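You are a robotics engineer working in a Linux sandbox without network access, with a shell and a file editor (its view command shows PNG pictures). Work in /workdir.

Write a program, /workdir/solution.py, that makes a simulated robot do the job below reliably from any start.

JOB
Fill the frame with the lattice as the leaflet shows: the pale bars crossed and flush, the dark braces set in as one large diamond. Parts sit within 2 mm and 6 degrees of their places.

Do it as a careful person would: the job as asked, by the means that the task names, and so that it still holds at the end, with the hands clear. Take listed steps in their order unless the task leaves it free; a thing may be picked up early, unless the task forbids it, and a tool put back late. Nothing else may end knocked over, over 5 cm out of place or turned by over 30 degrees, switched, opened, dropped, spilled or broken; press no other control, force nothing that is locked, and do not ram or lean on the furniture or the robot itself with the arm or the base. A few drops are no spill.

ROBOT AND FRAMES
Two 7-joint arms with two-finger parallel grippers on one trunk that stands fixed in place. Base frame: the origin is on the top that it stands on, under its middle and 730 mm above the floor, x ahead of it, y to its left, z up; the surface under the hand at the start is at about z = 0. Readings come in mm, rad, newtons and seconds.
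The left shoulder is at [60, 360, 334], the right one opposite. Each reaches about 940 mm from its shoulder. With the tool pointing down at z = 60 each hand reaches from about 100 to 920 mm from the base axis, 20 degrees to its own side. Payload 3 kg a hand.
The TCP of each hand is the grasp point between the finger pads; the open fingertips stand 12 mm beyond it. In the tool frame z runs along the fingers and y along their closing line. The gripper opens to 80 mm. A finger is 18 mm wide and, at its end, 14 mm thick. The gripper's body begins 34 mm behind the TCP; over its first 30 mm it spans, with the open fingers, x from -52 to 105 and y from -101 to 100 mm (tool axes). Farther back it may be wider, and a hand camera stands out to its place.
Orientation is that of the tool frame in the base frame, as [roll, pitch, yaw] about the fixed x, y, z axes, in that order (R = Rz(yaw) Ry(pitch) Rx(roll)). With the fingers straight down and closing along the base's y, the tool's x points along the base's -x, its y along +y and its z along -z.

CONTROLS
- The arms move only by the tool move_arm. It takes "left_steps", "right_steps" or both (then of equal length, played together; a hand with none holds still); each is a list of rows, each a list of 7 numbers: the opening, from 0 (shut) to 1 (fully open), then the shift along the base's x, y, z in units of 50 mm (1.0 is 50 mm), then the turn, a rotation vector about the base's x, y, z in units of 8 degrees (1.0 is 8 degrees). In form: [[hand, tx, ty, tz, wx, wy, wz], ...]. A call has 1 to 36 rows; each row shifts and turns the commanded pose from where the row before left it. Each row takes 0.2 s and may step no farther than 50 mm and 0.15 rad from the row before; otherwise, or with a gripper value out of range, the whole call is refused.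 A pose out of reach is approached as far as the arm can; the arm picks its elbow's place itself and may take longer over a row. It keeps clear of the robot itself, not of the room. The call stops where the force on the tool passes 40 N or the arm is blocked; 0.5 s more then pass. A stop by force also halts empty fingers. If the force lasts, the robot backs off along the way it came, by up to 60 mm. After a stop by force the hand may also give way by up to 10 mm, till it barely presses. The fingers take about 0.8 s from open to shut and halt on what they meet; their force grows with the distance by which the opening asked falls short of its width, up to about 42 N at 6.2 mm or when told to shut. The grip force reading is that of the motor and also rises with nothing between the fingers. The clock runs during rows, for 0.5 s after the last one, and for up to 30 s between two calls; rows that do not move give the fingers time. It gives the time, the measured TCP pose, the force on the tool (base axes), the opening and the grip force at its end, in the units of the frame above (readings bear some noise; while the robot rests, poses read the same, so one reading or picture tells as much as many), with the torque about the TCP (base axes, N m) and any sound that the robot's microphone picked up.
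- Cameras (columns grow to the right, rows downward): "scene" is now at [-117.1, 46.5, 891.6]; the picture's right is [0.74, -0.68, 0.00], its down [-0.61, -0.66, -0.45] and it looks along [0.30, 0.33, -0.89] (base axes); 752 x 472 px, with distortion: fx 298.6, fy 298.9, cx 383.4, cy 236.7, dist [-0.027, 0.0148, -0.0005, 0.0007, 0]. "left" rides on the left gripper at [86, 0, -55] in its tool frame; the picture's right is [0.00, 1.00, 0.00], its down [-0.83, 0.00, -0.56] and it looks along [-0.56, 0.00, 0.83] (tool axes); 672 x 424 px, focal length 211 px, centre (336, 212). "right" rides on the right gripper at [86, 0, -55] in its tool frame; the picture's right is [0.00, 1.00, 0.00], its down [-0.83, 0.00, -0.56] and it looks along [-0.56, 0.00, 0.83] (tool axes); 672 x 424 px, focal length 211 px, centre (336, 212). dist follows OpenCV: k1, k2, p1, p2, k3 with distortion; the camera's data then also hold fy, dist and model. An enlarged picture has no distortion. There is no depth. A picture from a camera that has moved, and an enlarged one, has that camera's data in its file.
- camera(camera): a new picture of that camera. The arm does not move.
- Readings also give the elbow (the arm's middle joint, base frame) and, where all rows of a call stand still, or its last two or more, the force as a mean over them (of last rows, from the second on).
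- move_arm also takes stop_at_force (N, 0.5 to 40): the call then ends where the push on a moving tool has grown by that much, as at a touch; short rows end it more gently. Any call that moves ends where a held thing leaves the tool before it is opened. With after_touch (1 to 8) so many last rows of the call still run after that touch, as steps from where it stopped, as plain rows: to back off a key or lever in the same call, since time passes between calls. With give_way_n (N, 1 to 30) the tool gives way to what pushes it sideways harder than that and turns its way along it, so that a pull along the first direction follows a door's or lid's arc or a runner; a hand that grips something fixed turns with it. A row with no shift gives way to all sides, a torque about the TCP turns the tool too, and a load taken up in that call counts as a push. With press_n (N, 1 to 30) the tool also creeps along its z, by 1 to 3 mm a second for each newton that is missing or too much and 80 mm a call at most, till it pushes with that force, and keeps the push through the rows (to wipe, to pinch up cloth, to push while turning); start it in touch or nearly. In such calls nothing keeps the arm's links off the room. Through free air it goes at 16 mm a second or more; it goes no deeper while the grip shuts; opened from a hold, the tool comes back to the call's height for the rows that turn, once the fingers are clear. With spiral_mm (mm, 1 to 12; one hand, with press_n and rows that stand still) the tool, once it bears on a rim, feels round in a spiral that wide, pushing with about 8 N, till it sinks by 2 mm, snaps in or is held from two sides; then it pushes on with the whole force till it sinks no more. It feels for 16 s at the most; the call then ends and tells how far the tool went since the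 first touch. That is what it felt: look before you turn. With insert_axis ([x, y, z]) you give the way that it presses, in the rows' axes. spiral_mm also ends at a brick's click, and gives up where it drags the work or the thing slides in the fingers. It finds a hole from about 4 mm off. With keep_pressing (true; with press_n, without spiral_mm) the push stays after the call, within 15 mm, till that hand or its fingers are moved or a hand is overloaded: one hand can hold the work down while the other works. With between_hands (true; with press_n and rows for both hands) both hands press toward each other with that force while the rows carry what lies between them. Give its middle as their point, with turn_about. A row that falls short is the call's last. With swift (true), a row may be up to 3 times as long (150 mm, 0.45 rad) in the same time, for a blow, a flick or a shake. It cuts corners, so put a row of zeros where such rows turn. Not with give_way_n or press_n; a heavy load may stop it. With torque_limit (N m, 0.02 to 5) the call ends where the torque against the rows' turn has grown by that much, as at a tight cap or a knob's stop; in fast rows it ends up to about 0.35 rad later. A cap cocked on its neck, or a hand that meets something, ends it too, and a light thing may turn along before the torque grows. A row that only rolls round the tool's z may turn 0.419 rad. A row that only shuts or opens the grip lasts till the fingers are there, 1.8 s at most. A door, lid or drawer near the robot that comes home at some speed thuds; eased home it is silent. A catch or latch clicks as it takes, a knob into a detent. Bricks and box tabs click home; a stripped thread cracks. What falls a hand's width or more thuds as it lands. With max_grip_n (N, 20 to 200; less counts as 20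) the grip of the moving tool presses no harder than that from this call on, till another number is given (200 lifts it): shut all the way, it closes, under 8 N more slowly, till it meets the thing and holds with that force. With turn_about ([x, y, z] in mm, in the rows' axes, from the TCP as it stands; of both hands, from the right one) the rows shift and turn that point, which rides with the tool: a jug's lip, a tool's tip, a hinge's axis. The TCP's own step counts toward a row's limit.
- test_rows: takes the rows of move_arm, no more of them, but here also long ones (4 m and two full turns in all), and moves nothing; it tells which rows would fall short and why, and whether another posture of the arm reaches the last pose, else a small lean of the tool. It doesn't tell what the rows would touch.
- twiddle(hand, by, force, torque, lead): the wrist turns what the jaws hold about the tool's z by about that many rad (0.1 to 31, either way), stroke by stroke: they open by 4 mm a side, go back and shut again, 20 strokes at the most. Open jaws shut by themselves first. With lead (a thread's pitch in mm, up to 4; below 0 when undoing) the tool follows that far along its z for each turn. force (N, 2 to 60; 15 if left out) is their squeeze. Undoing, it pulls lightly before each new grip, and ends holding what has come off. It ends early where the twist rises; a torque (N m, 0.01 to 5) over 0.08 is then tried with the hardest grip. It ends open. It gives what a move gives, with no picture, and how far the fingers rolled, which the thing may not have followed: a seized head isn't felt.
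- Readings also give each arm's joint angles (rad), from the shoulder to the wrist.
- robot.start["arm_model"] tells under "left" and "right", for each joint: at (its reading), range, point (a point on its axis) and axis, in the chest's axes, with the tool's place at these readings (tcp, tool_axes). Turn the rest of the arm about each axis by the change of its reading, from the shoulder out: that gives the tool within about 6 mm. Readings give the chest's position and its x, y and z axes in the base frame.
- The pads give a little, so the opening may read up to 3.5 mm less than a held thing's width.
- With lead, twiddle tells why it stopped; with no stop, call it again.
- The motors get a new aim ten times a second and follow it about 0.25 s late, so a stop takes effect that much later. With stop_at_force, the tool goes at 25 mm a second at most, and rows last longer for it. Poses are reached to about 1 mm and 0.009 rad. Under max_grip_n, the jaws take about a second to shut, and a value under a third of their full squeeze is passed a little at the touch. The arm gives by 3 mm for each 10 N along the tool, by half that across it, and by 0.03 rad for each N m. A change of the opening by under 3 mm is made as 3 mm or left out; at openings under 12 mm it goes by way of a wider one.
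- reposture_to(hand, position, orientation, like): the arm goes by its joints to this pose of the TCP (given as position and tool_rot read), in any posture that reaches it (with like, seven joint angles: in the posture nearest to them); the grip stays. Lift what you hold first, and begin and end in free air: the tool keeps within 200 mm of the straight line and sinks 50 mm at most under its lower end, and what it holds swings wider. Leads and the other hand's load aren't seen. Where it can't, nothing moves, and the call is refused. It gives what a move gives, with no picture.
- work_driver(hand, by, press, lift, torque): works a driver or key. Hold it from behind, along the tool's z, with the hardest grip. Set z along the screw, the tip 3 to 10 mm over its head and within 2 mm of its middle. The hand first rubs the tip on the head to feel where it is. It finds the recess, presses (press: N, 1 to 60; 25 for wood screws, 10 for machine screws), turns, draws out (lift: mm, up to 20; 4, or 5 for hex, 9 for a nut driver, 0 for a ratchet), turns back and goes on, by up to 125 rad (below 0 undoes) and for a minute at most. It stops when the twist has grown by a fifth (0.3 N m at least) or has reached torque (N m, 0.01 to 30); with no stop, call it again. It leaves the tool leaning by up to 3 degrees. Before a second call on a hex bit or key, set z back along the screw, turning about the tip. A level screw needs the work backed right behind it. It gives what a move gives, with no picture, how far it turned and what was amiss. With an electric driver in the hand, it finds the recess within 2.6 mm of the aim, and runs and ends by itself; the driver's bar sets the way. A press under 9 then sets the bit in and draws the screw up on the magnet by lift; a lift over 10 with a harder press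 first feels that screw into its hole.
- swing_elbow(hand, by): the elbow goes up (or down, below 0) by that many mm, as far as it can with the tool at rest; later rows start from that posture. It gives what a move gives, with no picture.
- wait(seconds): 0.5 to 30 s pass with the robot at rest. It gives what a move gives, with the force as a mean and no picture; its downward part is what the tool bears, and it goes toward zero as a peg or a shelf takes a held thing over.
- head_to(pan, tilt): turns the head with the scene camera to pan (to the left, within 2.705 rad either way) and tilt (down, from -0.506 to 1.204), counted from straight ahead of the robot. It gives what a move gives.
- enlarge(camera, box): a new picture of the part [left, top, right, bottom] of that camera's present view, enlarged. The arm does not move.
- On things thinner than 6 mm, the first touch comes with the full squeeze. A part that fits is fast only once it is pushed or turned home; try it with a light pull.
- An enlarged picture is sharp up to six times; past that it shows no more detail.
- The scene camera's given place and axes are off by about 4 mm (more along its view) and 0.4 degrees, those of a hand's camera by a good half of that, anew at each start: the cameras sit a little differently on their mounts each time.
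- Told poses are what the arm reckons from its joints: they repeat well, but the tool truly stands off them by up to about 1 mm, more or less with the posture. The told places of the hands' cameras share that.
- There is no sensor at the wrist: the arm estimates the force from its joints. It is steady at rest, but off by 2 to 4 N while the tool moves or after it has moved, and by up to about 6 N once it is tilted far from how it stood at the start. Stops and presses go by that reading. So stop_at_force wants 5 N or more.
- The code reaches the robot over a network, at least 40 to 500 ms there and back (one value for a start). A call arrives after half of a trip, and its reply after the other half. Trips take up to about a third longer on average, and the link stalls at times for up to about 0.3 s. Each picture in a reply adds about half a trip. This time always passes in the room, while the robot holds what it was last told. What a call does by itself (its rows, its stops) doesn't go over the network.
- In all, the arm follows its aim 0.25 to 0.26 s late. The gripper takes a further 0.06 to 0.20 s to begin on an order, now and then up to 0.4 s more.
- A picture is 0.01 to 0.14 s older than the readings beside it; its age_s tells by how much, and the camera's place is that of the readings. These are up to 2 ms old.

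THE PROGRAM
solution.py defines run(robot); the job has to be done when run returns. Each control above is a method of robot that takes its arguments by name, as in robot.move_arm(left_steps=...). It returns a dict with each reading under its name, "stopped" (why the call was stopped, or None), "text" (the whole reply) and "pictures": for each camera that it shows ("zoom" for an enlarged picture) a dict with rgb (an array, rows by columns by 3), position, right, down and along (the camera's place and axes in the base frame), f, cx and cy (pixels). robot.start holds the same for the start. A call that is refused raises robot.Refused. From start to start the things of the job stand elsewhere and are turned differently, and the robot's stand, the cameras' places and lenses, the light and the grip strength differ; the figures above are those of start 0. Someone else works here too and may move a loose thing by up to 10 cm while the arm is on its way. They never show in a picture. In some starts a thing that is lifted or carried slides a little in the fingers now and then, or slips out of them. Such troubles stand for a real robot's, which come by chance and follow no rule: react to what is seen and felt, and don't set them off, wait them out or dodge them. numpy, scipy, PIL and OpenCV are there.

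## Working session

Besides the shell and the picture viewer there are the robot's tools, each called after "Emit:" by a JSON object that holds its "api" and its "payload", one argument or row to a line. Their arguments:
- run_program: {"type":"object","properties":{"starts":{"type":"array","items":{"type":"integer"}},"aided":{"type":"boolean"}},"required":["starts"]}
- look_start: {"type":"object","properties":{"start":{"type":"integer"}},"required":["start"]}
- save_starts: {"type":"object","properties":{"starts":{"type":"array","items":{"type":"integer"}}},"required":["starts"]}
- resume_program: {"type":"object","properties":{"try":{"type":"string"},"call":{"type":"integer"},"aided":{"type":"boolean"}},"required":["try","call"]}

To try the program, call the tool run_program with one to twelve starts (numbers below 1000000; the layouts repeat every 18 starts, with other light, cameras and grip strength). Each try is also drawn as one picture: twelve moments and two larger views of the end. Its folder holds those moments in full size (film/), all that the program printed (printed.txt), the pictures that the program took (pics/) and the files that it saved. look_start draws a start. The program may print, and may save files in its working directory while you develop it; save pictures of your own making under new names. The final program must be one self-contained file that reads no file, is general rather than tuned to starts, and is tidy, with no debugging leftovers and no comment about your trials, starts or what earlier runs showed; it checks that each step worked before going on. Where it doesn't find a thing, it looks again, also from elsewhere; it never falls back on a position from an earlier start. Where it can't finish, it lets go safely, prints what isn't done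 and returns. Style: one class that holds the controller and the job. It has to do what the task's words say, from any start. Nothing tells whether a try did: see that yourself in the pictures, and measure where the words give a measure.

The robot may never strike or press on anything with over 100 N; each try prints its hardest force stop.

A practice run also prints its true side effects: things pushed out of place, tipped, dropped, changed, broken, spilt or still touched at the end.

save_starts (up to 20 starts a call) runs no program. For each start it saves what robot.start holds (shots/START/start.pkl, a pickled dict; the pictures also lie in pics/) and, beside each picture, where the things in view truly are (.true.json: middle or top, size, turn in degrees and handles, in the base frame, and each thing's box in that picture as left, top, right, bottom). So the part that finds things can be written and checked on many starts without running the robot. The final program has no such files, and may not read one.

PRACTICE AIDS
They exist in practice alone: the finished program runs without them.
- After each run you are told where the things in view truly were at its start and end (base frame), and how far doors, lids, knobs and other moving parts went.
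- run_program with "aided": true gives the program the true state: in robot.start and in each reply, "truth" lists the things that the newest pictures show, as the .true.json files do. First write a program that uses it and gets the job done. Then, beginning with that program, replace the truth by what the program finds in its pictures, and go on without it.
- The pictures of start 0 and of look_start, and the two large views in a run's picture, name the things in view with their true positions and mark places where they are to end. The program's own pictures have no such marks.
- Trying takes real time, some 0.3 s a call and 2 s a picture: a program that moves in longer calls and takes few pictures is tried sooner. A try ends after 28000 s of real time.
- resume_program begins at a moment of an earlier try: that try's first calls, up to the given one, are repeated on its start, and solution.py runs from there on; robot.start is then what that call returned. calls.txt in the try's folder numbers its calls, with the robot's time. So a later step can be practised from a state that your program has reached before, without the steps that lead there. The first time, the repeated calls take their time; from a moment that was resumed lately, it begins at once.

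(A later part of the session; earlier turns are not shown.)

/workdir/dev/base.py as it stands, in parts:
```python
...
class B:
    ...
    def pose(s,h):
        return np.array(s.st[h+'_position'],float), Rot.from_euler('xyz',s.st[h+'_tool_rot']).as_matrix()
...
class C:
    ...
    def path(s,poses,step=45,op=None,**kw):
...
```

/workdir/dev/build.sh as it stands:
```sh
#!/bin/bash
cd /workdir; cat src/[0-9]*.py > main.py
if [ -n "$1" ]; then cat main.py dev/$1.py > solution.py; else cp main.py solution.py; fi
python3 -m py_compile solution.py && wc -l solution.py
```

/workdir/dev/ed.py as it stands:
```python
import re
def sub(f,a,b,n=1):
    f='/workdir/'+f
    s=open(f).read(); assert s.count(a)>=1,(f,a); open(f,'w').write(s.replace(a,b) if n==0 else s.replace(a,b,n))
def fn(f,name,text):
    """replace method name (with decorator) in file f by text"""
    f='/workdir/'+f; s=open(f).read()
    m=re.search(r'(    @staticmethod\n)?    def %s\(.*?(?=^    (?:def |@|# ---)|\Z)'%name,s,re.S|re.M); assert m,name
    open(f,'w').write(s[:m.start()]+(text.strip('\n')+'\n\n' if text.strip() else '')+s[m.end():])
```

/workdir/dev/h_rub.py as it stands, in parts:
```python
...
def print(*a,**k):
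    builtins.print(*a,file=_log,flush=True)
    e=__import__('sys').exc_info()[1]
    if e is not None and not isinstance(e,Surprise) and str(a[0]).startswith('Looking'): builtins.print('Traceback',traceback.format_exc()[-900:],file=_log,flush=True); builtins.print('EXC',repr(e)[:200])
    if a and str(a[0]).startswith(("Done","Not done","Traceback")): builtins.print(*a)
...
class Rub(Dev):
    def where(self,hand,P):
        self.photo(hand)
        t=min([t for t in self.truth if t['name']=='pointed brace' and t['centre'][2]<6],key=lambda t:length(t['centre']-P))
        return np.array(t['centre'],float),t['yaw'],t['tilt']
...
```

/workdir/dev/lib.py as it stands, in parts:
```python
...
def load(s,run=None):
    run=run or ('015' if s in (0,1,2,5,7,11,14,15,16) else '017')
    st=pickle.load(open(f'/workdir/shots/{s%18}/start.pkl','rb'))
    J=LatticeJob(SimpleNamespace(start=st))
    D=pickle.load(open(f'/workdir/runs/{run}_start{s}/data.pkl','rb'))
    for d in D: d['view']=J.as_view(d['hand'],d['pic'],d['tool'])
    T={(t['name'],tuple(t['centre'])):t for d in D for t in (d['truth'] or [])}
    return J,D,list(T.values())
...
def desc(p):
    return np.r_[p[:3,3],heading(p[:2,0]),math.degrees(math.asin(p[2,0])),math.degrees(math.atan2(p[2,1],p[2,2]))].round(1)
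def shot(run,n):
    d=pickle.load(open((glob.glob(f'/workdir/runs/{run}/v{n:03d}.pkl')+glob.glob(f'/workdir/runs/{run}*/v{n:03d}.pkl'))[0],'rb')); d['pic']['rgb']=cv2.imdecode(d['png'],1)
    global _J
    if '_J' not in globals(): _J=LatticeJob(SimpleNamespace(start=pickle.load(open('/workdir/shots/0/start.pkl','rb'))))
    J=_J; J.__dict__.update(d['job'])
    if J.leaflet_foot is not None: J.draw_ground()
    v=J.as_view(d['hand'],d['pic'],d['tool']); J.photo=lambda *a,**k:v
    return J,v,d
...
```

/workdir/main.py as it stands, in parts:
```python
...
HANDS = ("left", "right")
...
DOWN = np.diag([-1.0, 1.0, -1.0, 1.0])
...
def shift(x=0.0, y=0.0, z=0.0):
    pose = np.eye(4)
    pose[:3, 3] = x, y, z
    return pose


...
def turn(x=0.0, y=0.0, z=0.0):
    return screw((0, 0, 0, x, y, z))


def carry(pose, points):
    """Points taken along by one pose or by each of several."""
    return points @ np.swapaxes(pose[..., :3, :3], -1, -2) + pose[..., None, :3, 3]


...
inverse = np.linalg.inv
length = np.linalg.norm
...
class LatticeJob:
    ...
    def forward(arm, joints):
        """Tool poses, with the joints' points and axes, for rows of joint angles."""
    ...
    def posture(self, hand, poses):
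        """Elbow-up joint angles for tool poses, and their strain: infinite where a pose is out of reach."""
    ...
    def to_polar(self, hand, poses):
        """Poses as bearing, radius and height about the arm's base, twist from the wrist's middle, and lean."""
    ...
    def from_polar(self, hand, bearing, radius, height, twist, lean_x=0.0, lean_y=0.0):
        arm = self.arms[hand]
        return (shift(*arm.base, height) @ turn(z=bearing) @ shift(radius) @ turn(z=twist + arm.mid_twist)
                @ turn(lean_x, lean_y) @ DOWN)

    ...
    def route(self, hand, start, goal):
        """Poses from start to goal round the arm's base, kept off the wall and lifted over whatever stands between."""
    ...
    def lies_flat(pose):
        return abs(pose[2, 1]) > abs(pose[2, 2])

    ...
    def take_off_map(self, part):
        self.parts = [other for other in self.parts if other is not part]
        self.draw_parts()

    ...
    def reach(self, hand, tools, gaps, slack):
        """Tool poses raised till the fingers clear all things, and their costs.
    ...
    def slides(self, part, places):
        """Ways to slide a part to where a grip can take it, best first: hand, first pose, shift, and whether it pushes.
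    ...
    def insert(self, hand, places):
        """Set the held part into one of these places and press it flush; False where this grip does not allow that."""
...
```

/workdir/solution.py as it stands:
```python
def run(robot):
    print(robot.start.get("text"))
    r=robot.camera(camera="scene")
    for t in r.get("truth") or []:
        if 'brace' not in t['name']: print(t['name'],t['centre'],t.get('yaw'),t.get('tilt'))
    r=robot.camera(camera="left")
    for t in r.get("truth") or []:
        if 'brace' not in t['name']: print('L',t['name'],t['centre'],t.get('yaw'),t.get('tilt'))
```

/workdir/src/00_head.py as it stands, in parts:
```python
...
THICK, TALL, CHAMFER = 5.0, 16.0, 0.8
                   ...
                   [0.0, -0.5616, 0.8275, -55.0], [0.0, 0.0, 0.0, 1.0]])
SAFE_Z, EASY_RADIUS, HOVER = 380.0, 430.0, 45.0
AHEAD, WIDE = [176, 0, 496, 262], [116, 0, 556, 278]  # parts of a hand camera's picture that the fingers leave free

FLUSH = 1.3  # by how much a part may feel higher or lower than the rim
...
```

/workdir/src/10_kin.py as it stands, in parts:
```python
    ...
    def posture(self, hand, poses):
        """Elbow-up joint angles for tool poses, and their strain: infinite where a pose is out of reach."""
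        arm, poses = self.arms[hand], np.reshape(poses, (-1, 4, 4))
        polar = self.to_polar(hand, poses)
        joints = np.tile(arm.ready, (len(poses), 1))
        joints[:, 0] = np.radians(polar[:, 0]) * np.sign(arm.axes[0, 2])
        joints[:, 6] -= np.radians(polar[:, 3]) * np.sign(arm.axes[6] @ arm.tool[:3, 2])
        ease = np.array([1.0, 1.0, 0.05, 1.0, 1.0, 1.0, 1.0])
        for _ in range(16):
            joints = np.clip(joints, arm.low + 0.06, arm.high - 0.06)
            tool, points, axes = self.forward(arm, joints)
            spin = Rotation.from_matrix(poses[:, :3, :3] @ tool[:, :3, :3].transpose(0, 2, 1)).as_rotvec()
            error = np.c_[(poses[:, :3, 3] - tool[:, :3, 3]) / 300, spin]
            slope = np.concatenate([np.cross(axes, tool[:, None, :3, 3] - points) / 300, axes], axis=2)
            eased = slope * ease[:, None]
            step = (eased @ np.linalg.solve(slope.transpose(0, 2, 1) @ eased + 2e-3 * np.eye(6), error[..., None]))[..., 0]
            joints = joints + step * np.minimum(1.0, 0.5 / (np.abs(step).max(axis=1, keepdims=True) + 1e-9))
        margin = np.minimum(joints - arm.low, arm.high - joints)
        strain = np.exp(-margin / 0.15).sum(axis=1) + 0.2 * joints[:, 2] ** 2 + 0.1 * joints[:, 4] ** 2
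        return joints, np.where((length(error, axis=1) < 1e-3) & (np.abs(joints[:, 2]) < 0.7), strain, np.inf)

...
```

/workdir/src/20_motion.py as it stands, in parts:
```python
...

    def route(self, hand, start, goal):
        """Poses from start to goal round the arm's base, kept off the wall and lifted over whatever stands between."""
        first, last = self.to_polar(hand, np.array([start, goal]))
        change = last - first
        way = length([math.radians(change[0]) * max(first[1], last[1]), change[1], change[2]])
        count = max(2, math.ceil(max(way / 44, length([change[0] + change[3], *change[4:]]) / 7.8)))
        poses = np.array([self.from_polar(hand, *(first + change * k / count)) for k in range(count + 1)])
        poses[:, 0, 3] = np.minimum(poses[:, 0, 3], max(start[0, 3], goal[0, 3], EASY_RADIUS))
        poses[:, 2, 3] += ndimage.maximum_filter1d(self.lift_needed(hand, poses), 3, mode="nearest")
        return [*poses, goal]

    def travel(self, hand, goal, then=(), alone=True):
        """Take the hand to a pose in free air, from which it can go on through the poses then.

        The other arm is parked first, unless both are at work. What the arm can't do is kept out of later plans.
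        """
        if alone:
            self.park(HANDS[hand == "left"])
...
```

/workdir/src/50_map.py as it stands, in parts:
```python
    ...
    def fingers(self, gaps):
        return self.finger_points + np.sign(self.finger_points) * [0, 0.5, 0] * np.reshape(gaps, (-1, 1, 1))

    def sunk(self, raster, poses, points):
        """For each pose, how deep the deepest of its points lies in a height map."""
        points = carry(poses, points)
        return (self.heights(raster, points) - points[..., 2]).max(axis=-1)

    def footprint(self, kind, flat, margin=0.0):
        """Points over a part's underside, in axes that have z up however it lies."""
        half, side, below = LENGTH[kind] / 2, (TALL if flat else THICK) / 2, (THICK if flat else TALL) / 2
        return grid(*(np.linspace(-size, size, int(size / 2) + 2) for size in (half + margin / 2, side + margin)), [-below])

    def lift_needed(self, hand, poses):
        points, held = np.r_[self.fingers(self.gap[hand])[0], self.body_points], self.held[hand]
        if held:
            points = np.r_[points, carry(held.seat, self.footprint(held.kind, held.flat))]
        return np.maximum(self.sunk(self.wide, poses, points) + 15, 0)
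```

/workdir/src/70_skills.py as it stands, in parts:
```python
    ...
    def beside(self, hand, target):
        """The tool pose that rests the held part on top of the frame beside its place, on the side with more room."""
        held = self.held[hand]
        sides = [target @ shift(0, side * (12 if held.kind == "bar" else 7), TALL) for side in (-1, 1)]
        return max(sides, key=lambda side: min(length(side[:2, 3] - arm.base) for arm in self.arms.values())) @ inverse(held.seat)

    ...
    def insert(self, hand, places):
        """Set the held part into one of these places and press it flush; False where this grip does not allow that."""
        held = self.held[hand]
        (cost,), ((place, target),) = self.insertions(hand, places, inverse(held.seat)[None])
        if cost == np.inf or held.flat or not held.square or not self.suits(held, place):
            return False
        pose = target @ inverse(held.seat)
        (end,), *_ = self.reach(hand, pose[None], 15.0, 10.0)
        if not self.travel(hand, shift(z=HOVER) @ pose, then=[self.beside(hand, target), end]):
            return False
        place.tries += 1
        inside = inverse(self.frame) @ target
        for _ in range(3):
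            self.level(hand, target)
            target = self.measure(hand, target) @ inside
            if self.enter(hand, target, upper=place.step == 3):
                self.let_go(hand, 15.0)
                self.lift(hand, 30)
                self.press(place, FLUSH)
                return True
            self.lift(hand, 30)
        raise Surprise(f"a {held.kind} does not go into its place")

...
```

```bash
cd /workdir; cat /tmp/t.py; cat > /tmp/t9.py <<'E'
import sys; sys.path.insert(0,'/workdir/dev')
from lib import *
J,v,d=shot('044_start189',21)
for p in J.parts: print(p.kind,desc(p.pose))
part=[p for p in J.parts if p.kind=='bar' and J.lies_flat(p.pose)][0]
places=[p for p in J.places if p.step==2][2:]
J.take_off_map(part)
def info(hand,P):
    j,s=J.posture(hand,P); t,pts,ax=J.forward(J.arms[hand],j)
    b=J.arms[hand].base
    return np.r_[P[:3,3],J.to_polar(hand,P[None])[0][[0,1,3]],P[:3,2]].round(1),j[0].round(2),s.round(2),'wrist r,z',length(pts[0,5,:2]-b).round(),pts[0,5,2].round(), 'body r',length(carry(P,J.body_points)[:,:2]-b,axis=1).min().round()
t=time.time()
for k,(hand,start,move,pushing) in enumerate(itertools.islice(J.slides(part,places),6)):
    print(hand,pushing,move[:3,3],*info(hand,start)); print('    hover',*info(hand,shift(z=45)@start))
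    if k==0:
        J.gap[hand]=0
        for P in J.route(hand,shift(345,352,70)@d['tool']@inverse(d['tool'])@J.from_polar('left',0,0,0,0)*0+ (shift(z=24)@shift(363,352,42)@turn(z=90)@DOWN),shift(z=45)@start): print('       ',*info(hand,P))
print(time.time()-t)
print(J.arms['left'].points, J.arms['left'].low,J.arms['left'].high)
E
python3 /tmp/t9.py
```

```text
import sys; sys.path.insert(0,'/workdir/dev')
from lib import *
poses=pickle.load(open('/tmp/poses121.pkl','rb'))
J,v,d=shot('039_start121',46)
first=[p for p in J.parts if p.pose[2,3]<5][0].pose
for pose in [first,poses[56],poses[136],poses[246]]:
    J,v,d=shot('039_start121',56); J.parts=[]; J.draw_ground()
    places=[p for p in J.places if not p.done][-1:]
    part=SimpleNamespace(kind='brace',pose=pose,tries=0)
    for k in range(4):
        J.parts=[part]; J.draw_parts(); pl=J.plan([part],places)
        if pl: print('   plan',desc(part.pose)[:4],pl.hand,round(pl.cost,1),J.grips['brace',True].width[pl.row]); break
        J.take_off_map(part); t0=time.time()
        r=list(itertools.islice(J.slides(part,places),4))
        for h,st,mv,pu in r[:2]: print(desc(part.pose)[:4],h,'push' if pu else 'rub',mv[:2,3].round(),'tip',(st@[0,0,12,1])[:3].round(1),'z',st[:3,2].round(2),'y',st[:3,1].round(2),'%.0fs'%(time.time()-t0))
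        if not r: print('none'); break
        part.pose=shift(*r[0][2][:3,3]*.95)@part.pose
bar [177.5 526.    2.6  85.4  -0.  -90. ]
bar [418.1 519.6  19.1  90.    0.  180. ]
bar [460.1 519.7  19.1  90.    0.  180. ]
bar [376.2 519.5  19.   90.1   0.  180. ]
brace [236.3  63.5  19.  110.   -0.   -0. ]
brace [ 477.8 -124.7   19.   168.1    0.     0. ]
brace [338.  -87.9  19.  170.1   0.   -0. ]
brace [ 389.3 -137.5   19.    77.3    0.    -0. ]
brace [489.8 229.   19.   96.    0.   -0. ]
brace [336.3 -39.2  19.  166.6   0.   -0. ]
brace [380.1  44.7  19.   90.   -0.   -0. ]
brace [516.7  29.    8.   77.9  -0.   -0. ]
left False [-32.36  13.33   0.  ] [179.3 570.7  18.5  60.5 242.2 -95.1  -0.    0.2  -1. ] [-0.79  0.31 -0.05  3.16  0.28 -0.45 -2.49] [inf] wrist r,z 128.0 220.0 body r 148.0
    hover [179.3 570.7  63.5  60.5 242.2 -95.1  -0.    0.2  -1. ] [-1.42  0.03  0.07  2.97 -1.91  0.08 -0.83] [1.03] wrist r,z 227.0 278.0 body r 148.0
        [363.  352.  112.6  -1.5 303.1 136.5   0.    0.   -1. ] [ 0.03 -0.2  -0.    3.03 -0.    0.31  1.6 ] [inf] wrist r,z 215.0 320.0 body r 202.0
        [360.3 366.8 113.4   1.3 300.3 126.   -0.   -0.   -1. ] [-0.02 -0.21  0.    3.04  0.02  0.32  1.39] [inf] wrist r,z 212.0 322.0 body r 196.0
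        [356.8 381.4 113.3   4.1 297.6 115.5  -0.   -0.   -1. ] [-0.07 -0.22  0.    3.04  0.05  0.33  1.19] [inf] wrist r,z 210.0 322.0 body r 193.0
        [352.6 395.6 113.2   6.9 294.8 104.9  -0.   -0.   -1. ] [-0.12 -0.23  0.    3.05  0.06  0.34  0.99] [inf] wrist r,z 209.0 323.0 body r 195.0
        [347.8 409.5 103.4   9.8 292.   94.4  -0.   -0.   -1. ] [-0.16 -0.19  0.    3.05  0.08  0.3   0.79] [inf] wrist r,z 208.0 314.0 body r 202.0
        [342.3 423.  100.6  12.6 289.3  83.9  -0.   -0.   -1. ] [-0.21 -0.18  0.    3.05  0.08  0.3   0.6 ] [inf] wrist r,z 207.0 312.0 body r 206.0
        [336.2 436.1 117.5  15.4 286.5  73.3  -0.   -0.   -1. ] [-0.27 -0.27  0.    3.06  0.06  0.4   0.44] [inf] wrist r,z 207.0 330.0 body r 191.0
        [329.5 448.7 117.4  18.2 283.7  62.8  -0.   -0.   -1. ] [-0.32 -0.28  0.    3.06  0.04  0.41  0.27] [inf] wrist r,z 206.0 330.0 body r 180.0
        [322.2 460.8 117.3  21.  281.   52.3  -0.1  -0.   -1. ] [-0.37 -0.28  0.    3.06  0.02  0.43  0.11] [inf] wrist r,z 205.0 331.0 body r 176.0
        [314.4 472.5 108.1  23.8 278.2  41.8  -0.1  -0.   -1. ] [-0.42 -0.24 -0.    3.06 -0.01  0.39 -0.05] [inf] wrist r,z 204.0 323.0 body r 174.0
        [306.1 483.6 112.7  26.7 275.4  31.2  -0.1  -0.   -1. ] [-0.46 -0.28 -0.    3.07 -0.05  0.43 -0.2 ] [inf] wrist r,z 202.0 328.0 body r 172.0
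        [297.3 494.2 119.4  29.5 272.6  20.7  -0.1  -0.   -1. ] [-0.51 -0.32 -0.    3.07 -0.08  0.47 -0.35] [inf] wrist r,z 200.0 335.0 body r 176.0
        [288.1 504.2 122.2  32.3 269.9  10.2  -0.1   0.   -1. ] [-0.55 -0.35 -0.    3.08 -0.12  0.48 -0.5 ] [inf] wrist r,z 197.0 339.0 body r 184.0
        [278.5 513.7 122.   35.1 267.1  -0.4  -0.1   0.   -1. ] [-0.6  -0.36 -0.    3.1  -0.16  0.49 -0.64] [inf] wrist r,z 193.0 339.0 body r 189.0
        [268.5 522.5 121.9  37.9 264.3 -10.9  -0.1   0.   -1. ] [-0.65 -0.38 -0.    3.11 -0.2   0.48 -0.78] [inf] wrist r,z 188.0 339.0 body r 174.0
        [258.1 530.8 108.4  40.8 261.6 -21.4  -0.1   0.1  -1. ] [-0.71 -0.33 -0.    3.13 -0.28  0.41 -0.9 ] [inf] wrist r,z 183.0 326.0 body r 163.0
        [247.5 538.4 109.1  43.6 258.8 -31.9  -0.1   0.1  -1. ] [-0.76 -0.37 -0.    3.15 -0.32  0.4  -1.04] [inf] wrist r,z 176.0 328.0 body r 156.0
        [236.6 545.4 109.9  46.4 256.  -42.5  -0.1   0.1  -1. ] [-0.81 -0.41 -0.01  3.18 -0.36  0.4  -1.2 ] [inf] wrist r,z 167.0 329.0 body r 155.0
        [225.5 551.7 110.6  49.2 253.3 -53.   -0.1   0.1  -1. ] [-0.85 -0.47 -0.01  3.21 -0.38  0.4  -1.37] [inf] wrist r,z 156.0 331.0 body r 150.0
        [214.1 557.5 111.4  52.  250.5 -63.5  -0.1   0.1  -1. ] [-0.9  -0.56 -0.01  3.26 -0.37  0.42 -1.55] [inf] wrist r,z 141.0 334.0 body r 141.0
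        [202.6 562.5 112.1  54.8 247.7 -74.1  -0.1   0.1  -1. ] [-0.93 -0.72 -0.02  3.33 -0.33  0.48 -1.77] [inf] wrist r,z 120.0 337.0 body r 137.0
        [191.  567.  112.8  57.7 245.  -84.6  -0.1   0.2  -1. ] [-0.95 -1.09 -0.03  3.45 -0.25  0.69 -2.03] [inf] wrist r,z 86.0 338.0 body r 140.0
        [179.3 570.7 112.7  60.5 242.2 -95.1  -0.    0.2  -1. ] [-0.97 -1.83 -0.03  3.48 -0.17  1.21 -2.31] [inf] wrist r,z 63.0 386.0 body r 148.0
        [179.3 570.7  63.5  60.5 242.2 -95.1  -0.    0.2  -1. ] [-1.42  0.03  0.07  2.97 -1.91  0.08 -0.83] [1.03] wrist r,z 227.0 278.0 body r 148.0
left False [-34.34   6.76   0.  ] [179.3 570.7  18.5  60.5 242.2 -95.1  -0.    0.2  -1. ] [-0.79  0.31 -0.05  3.16  0.28 -0.45 -2.49] [inf] wrist r,z 128.0 220.0 body r 148.0
    hover [179.3 570.7  63.5  60.5 242.2 -95.1  -0.    0.2  -1. ] [-1.42  0.03  0.07  2.97 -1.91  0.08 -0.83] [1.03] wrist r,z 227.0 278.0 body r 148.0
left False [-35.    -0.07   0.  ] [179.3 570.7  18.5  60.5 242.2 -95.1  -0.    0.2  -1. ] [-0.79  0.31 -0.05  3.16  0.28 -0.45 -2.49] [inf] wrist r,z 128.0 220.0 body r 148.0
    hover [179.3 570.7  63.5  60.5 242.2 -95.1  -0.    0.2  -1. ] [-1.42  0.03  0.07  2.97 -1.91  0.08 -0.83] [1.03] wrist r,z 227.0 278.0 body r 148.0
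left False [-34.31  -6.9    0.  ] [182.1 605.   18.5  63.5 273.8 -98.1  -0.    0.2  -1. ] [-0.89  0.34 -0.03  3.07  0.3  -0.41 -2.59] [inf] wrist r,z 161.0 212.0 body r 182.0
    hover [182.1 605.   63.5  63.5 273.8 -98.1  -0.    0.2  -1. ] [-1.43  0.08  0.05  2.91 -1.76  0.07 -1.02] [0.77] wrist r,z 246.0 275.0 body r 182.0
left False [-30.65  45.67   0.  ] [179.3 570.7  18.5  60.5 242.2 -95.1  -0.    0.2  -1. ] [-0.79  0.31 -0.05  3.16  0.28 -0.45 -2.49] [inf] wrist r,z 128.0 220.0 body r 148.0
    hover [179.3 570.7  63.5  60.5 242.2 -95.1  -0.    0.2  -1. ] [-1.42  0.03  0.07  2.97 -1.91  0.08 -0.83] [1.03] wrist r,z 227.0 278.0 body r 148.0
left False [-38.97  38.81   0.  ] [179.3 570.7  18.5  60.5 242.2 -95.1  -0.    0.2  -1. ] [-0.79  0.31 -0.05  3.16  0.28 -0.45 -2.49] [inf] wrist r,z 128.0 220.0 body r 148.0
    hover [179.3 570.7  63.5  60.5 242.2 -95.1  -0.    0.2  -1. ] [-1.42  0.03  0.07  2.97 -1.91  0.08 -0.83] [1.03] wrist r,z 227.0 278.0 body r 148.0
11.344297170639038
[[ 60.  360.  334. ]
 [ 60.  360.  334. ]
 [-56.1 276.7 615.9]
 [  5.8 316.6 653.2]
 [295.8 512.1 474.5]
 [295.8 512.1 474.5]
 [368.4 561.6 367.4]] [-2.86 -1.73 -2.86  0.62 -2.86 -0.58 -3.65] [2.86 1.73 2.86 3.04 2.86 3.12 2.08]
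```

```bash
cd /workdir; cat > /tmp/q.py <<'E'
import sys; sys.path.insert(0,'/workdir/dev')
from lib import *
J,v,d=shot('044_start189',21)
R={'left':[],'right':[]}
for f in glob.glob('runs/0[34][94]_*/v*.pkl')+glob.glob('runs/025_*/v*.pkl'):
    d=pickle.load(open(f,'rb')); R[d['hand']].append(d['tool'])
A=[]
for h in HANDS:
    P=np.array(R[h]); j,s=J.posture(h,P); t,pts,ax=J.forward(J.arms[h],j)
    A.append(np.c_[j,s,length(pts[:,5,:2]-J.arms[h].base,axis=1),P[:,2,3],length(P[:,:2,3]-J.arms[h].base,axis=1)])
A=np.concatenate(A); print(len(A),np.isinf(A[:,7]).sum())
for k,n in ((3,'q4'),(4,'q5'),(5,'q6'),(8,'wrist r'),(10,'r')): print(n,np.percentile(A[:,k],[0,0.2,1,5,50,95,99,99.8,100]))
print(A[np.argsort(-np.abs(A[:,4]))[:14]]); print(A[np.argsort(A[:,8])[:14]])
E
python3 /tmp/q.py
```

```text
2074 34
q4 [0.83 1.01 1.18 1.67 2.56 2.92 2.99 3.02 3.02]
q5 [-1.53 -0.86 -0.66 -0.54 -0.    0.46  1.02  1.54  1.6 ]
q6 [-0.33 -0.24  0.01  0.24  0.68  1.11  1.53  1.53  1.54]
wrist r [200.41 206.78 209.27 244.18 358.77 590.98 672.48 690.79 701.31]
r [161.67 225.05 245.46 279.67 421.86 683.97 757.41 799.71 857.2 ]
[[  0.41   0.12   0.03   2.84   1.6    0.39  -2.7    0.53 269.86  53.2  309.92]
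 [  0.4    0.12   0.03   2.84   1.6    0.4   -2.7    0.53 269.31  52.9  309.09]
 [  0.4    0.12   0.02   2.84   1.59   0.39  -2.7    0.53 269.29  54.3  309.99]
 [  0.41   0.12   0.03   2.84   1.59   0.37  -2.68   0.53 269.62  53.1  309.52]
 [  0.31   0.11   0.02   2.86   1.54   0.41  -2.74   0.56 262.31  53.3  300.53]
 [  1.56   0.57  -0.27   2.1   -1.53   0.03  -1.55   0.27 489.43  64.4  591.44]
 [  0.31   0.1    0.02   2.87   1.53   0.41  -2.73   0.56 260.96  53.8  299.17]
 [  0.31   0.1    0.02   2.87   1.52   0.41  -2.73   0.56 261.48  54.1  299.99]
 [  0.4    0.11   0.02   2.86   1.48   0.29  -2.62   0.54 262.37  52.9  302.03]
 [  1.68   0.6   -0.42   2.1   -1.44  -0.06   1.55   0.31 487.7   64.1  591.92]
 [  0.46   0.2    0.04   2.72   1.37   0.27  -2.4    0.32 306.97  52.6  361.4 ]
 [  0.85   0.21   0.15   2.77   1.34   0.07  -1.91   0.37 289.04  52.4  345.89]
 [  0.04   0.08   0.01   2.92   1.22   0.34  -2.72   0.62 242.88  52.1  279.6 ]
 [  0.04   0.08   0.01   2.92   1.22   0.33  -2.71   0.62 242.25  53.1  279.7 ]]
[[  0.18  -0.71  -0.     3.    -0.4    0.95  -1.14    inf 200.41 229.3  278.13]
 [  0.17  -0.63  -0.     3.02  -0.43   0.86  -1.1     inf 202.58 205.1  278.24]
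 [  0.17  -0.7   -0.     2.99  -0.41   0.95  -1.15    inf 203.24 230.7  280.11]
 [  0.16  -0.62  -0.     3.01  -0.44   0.86  -1.1     inf 205.53 205.3  281.21]
 [ -0.63  -0.7   -0.     2.97   0.3    1.09   0.78   0.64 206.74 230.   256.75]
 [ -0.62  -0.7   -0.     2.97   0.3    1.09   0.77   0.64 207.02 229.9  255.5 ]
 [  0.16  -0.61  -0.     3.01  -0.44   0.86  -1.1     inf 207.13 205.5  282.32]
 [ -0.62  -0.63   0.     3.     0.33   0.99   0.74    inf 207.35 205.3  257.29]
 [ -0.62  -0.7   -0.     2.97   0.31   1.09   0.77   0.63 207.52 229.8  257.2 ]
 [ -0.63  -0.7   -0.     2.97   0.3    1.09   0.77   0.63 207.57 230.2  256.34]
 [ -0.62  -0.7   -0.     2.97   0.3    1.09   0.78   0.63 207.83 229.7  256.93]
 [ -0.63  -0.69  -0.     2.96   0.3    1.09   0.78   0.62 208.7  230.3  257.6 ]
 [ -0.62  -0.69  -0.     2.96   0.3    1.09   0.78   0.61 208.78 230.7  257.29]
 [ -0.6   -0.55   0.     3.02   0.35   0.9    0.72    inf 208.8  180.3  256.66]]
```

```bash
cd /workdir; cat > /tmp/e.py <<'E'
import sys; sys.path.insert(0,'/workdir/dev')
from ed import *
fn('src/20_motion.py','route','''    def route(self, hand, start, goal):
        """Poses from start to goal round the arm's base, kept off it and the wall, and lifted over what stands between."""
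        first, last = self.to_polar(hand, np.array([start, goal]))
        change = last - first
        way = length([math.radians(change[0]) * max(first[1], last[1]), change[1], change[2]])
        count = max(2, math.ceil(max(way / 44, length([change[0] + change[3], *change[4:]]) / 7.8)))
        polar = np.linspace(first, last, count + 1)
        for _ in range(5):
            poses = np.array([self.from_polar(hand, *row) for row in polar])
            poses[:, 0, 3] = np.minimum(poses[:, 0, 3], max(start[0, 3], goal[0, 3], EASY_RADIUS))
            poses[:, 2, 3] += ndimage.maximum_filter1d(self.lift_needed(hand, poses), 3, mode="nearest")
            cramped = (polar[:, 1] < EASY_RADIUS - 60) & (self.posture(hand, poses)[1] == np.inf)
            if not cramped.any():
                break
            polar[cramped, 1] += 15
        return [*poses, goal]
''')
fn('src/50_map.py','lift_needed','''    def lift_needed(self, hand, poses):
        """How far these poses have to rise to clear all things, even if a held part has sagged in the fingers."""
        points, held = np.r_[self.fingers(self.gap[hand])[0], self.body_points], self.held[hand]
        if held:
            under = self.footprint(held.kind, held.flat)
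            under[:, 2] -= SAG * np.abs(under[:, 0] - inverse(held.seat)[0, 3])
            points = np.r_[points, carry(held.seat, under)]
        return np.maximum(self.sunk(self.wide, poses, points) + 15, 0)
''')
sub('src/00_head.py','''SAFE_Z, EASY_RADIUS, HOVER = 380.0, 430.0, 45.0
''','''SAFE_Z, EASY_RADIUS, HOVER = 380.0, 430.0, 45.0
SAG = 0.35  # the slope at which a carried part may come to hang
''')
sub('src/10_kin.py','''        return joints, np.where((length(error, axis=1) < 1e-3) & (np.abs(joints[:, 2]) < 0.7), strain, np.inf)''',
'''        good = (length(error, axis=1) < 1e-3) & (np.abs(joints[:, 2]) < 0.7) & (np.abs(joints[:, 4]) < 1.62)
        return joints, np.where(good, strain, np.inf)''')
sub('src/70_skills.py','''        pose = target @ inverse(held.seat)
        (end,), *_ = self.reach(hand, pose[None], 15.0, 10.0)
        if not self.travel(hand, shift(z=HOVER) @ pose, then=[self.beside(hand, target), end]):''',
'''        beside = self.beside(hand, target)
        (end,), *_ = self.reach(hand, (target @ inverse(held.seat))[None], 15.0, 10.0)
        if not self.travel(hand, shift(z=HOVER - TALL) @ beside, then=[beside, end]):''')
E
python3 /tmp/e.py; dev/build.sh h_log; python3 /tmp/t9.py | tail -52
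```

```text
1686 solution.py
bar [177.5 526.    2.6  85.4  -0.  -90. ]
bar [418.1 519.6  19.1  90.    0.  180. ]
bar [460.1 519.7  19.1  90.    0.  180. ]
bar [376.2 519.5  19.   90.1   0.  180. ]
brace [236.3  63.5  19.  110.   -0.   -0. ]
brace [ 477.8 -124.7   19.   168.1    0.     0. ]
brace [338.  -87.9  19.  170.1   0.   -0. ]
brace [ 389.3 -137.5   19.    77.3    0.    -0. ]
brace [489.8 229.   19.   96.    0.   -0. ]
brace [336.3 -39.2  19.  166.6   0.   -0. ]
brace [380.1  44.7  19.   90.   -0.   -0. ]
brace [516.7  29.    8.   77.9  -0.   -0. ]
left False [-32.36  13.33   0.  ] [181.7 593.8  19.3  62.5 263.6  52.9  -0.1  -0.3  -1. ] [-1.09  0.22  0.    2.89  0.13  0.35  0.02] [0.38] wrist r,z 244.0 243.0 body r 180.0
    hover [181.7 593.8  64.3  62.5 263.6  52.9  -0.1  -0.3  -1. ] [-1.1   0.02  0.    2.93  0.08  0.51  0.05] [0.49] wrist r,z 244.0 288.0 body r 180.0
        [393.  351.2 138.5  -1.5 333.1 136.5   0.    0.   -1. ] [ 0.03 -0.22 -0.    2.94 -0.    0.43  1.6 ] [0.55] wrist r,z 245.0 346.0 body r 232.0
        [386.1 397.1 157.7   6.5 328.2 126.1  -0.   -0.   -1. ] [-0.12 -0.31  0.    2.94  0.08  0.52  1.34] [0.54] wrist r,z 242.0 365.0 body r 224.0
        [372.9 440.9 157.5  14.5 323.2 115.6  -0.   -0.1  -1. ] [-0.27 -0.32  0.    2.94  0.14  0.55  1.1 ] [0.53] wrist r,z 242.0 367.0 body r 221.0
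        [354.1 481.8 157.3  22.5 318.3 105.1  -0.   -0.1  -1. ] [-0.42 -0.32  0.    2.93  0.18  0.6   0.87] [0.5] wrist r,z 244.0 370.0 body r 223.0
        [317.1 511.4 152.2  30.5 298.3  94.7  -0.   -0.2  -1. ] [-0.57 -0.34  0.    2.96  0.2   0.64  0.67] [0.62] wrist r,z 234.0 367.0 body r 217.0
        [289.6 542.6 152.4  38.5 293.4  84.2  -0.   -0.2  -1. ] [-0.71 -0.34  0.    2.95  0.18  0.7   0.49] [0.55] wrist r,z 240.0 371.0 body r 218.0
        [248.2 558.3 154.6  46.5 273.4  73.8  -0.1  -0.2  -1. ] [-0.86 -0.38  0.    2.97  0.15  0.77  0.34] [0.64] wrist r,z 231.0 375.0 body r 191.0
        [215.9 578.6 156.6  54.5 268.5  63.3  -0.1  -0.3  -1. ] [-0.99 -0.37  0.    2.95  0.1   0.84  0.2 ] [0.55] wrist r,z 238.0 379.0 body r 183.0
        [181.7 593.8 156.3  62.5 263.6  52.9  -0.1  -0.3  -1. ] [-1.11 -0.36  0.    2.93  0.05  0.88  0.08] [0.49] wrist r,z 243.0 380.0 body r 180.0
        [181.7 593.8  64.3  62.5 263.6  52.9  -0.1  -0.3  -1. ] [-1.1   0.02  0.    2.93  0.08  0.51  0.05] [0.49] wrist r,z 244.0 288.0 body r 180.0
left False [-34.34   6.76   0.  ] [181.7 593.8  19.3  62.5 263.6  52.9  -0.1  -0.3  -1. ] [-1.09  0.22  0.    2.89  0.13  0.35  0.02] [0.38] wrist r,z 244.0 243.0 body r 180.0
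    hover [181.7 593.8  64.3  62.5 263.6  52.9  -0.1  -0.3  -1. ] [-1.1   0.02  0.    2.93  0.08  0.51  0.05] [0.49] wrist r,z 244.0 288.0 body r 180.0
left False [-35.    -0.07   0.  ] [181.7 593.8  19.3  62.5 263.6  52.9  -0.1  -0.3  -1. ] [-1.09  0.22  0.    2.89  0.13  0.35  0.02] [0.38] wrist r,z 244.0 243.0 body r 180.0
    hover [181.7 593.8  64.3  62.5 263.6  52.9  -0.1  -0.3  -1. ] [-1.1   0.02  0.    2.93  0.08  0.51  0.05] [0.49] wrist r,z 244.0 288.0 body r 180.0
left False [-34.31  -6.9    0.  ] [180.  562.4  20.   59.3 235.3  56.   -0.2  -0.5  -0.9] [-1.06  0.24  0.    2.84  0.15  0.59  0.02] [0.27] wrist r,z 262.0 243.0 body r 174.0
    hover [180.  562.4  65.   59.3 235.3  56.   -0.2  -0.5  -0.9] [-1.07  0.05  0.    2.87  0.12  0.74  0.05] [0.34] wrist r,z 262.0 288.0 body r 174.0
left False [-30.65  45.67   0.  ] [176.4 524.5  20.   54.7 201.6  45.7  -0.3  -0.4  -0.9] [-0.96  0.2   0.    2.93  0.01  0.53  0.  ] [0.5] wrist r,z 229.0 243.0 body r 142.0
    hover [176.4 524.5  65.   54.7 201.6  45.7  -0.3  -0.4  -0.9] [-0.96 -0.01  0.    2.97  0.01  0.71  0.  ] [0.65] wrist r,z 229.0 288.0 body r 142.0
left False [-38.97  38.81   0.  ] [176.4 524.5  20.   54.7 201.6  45.7  -0.3  -0.4  -0.9] [-0.96  0.2   0.    2.93  0.01  0.53  0.  ] [0.5] wrist r,z 229.0 243.0 body r 142.0
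    hover [176.4 524.5  65.   54.7 201.6  45.7  -0.3  -0.4  -0.9] [-0.96 -0.01  0.    2.97  0.01  0.71  0.  ] [0.65] wrist r,z 229.0 288.0 body r 142.0
11.101584672927856
[[ 60.  360.  334. ]
 [ 60.  360.  334. ]
 [-56.1 276.7 615.9]
 [  5.8 316.6 653.2]
 [295.8 512.1 474.5]
 [295.8 512.1 474.5]
 [368.4 561.6 367.4]] [-2.86 -1.73 -2.86  0.62 -2.86 -0.58 -3.65] [2.86 1.73 2.86 3.04 2.86 3.12 2.08]
```

```bash
cd /workdir; dev/build.sh h_log
```

```text
1686 solution.py
```

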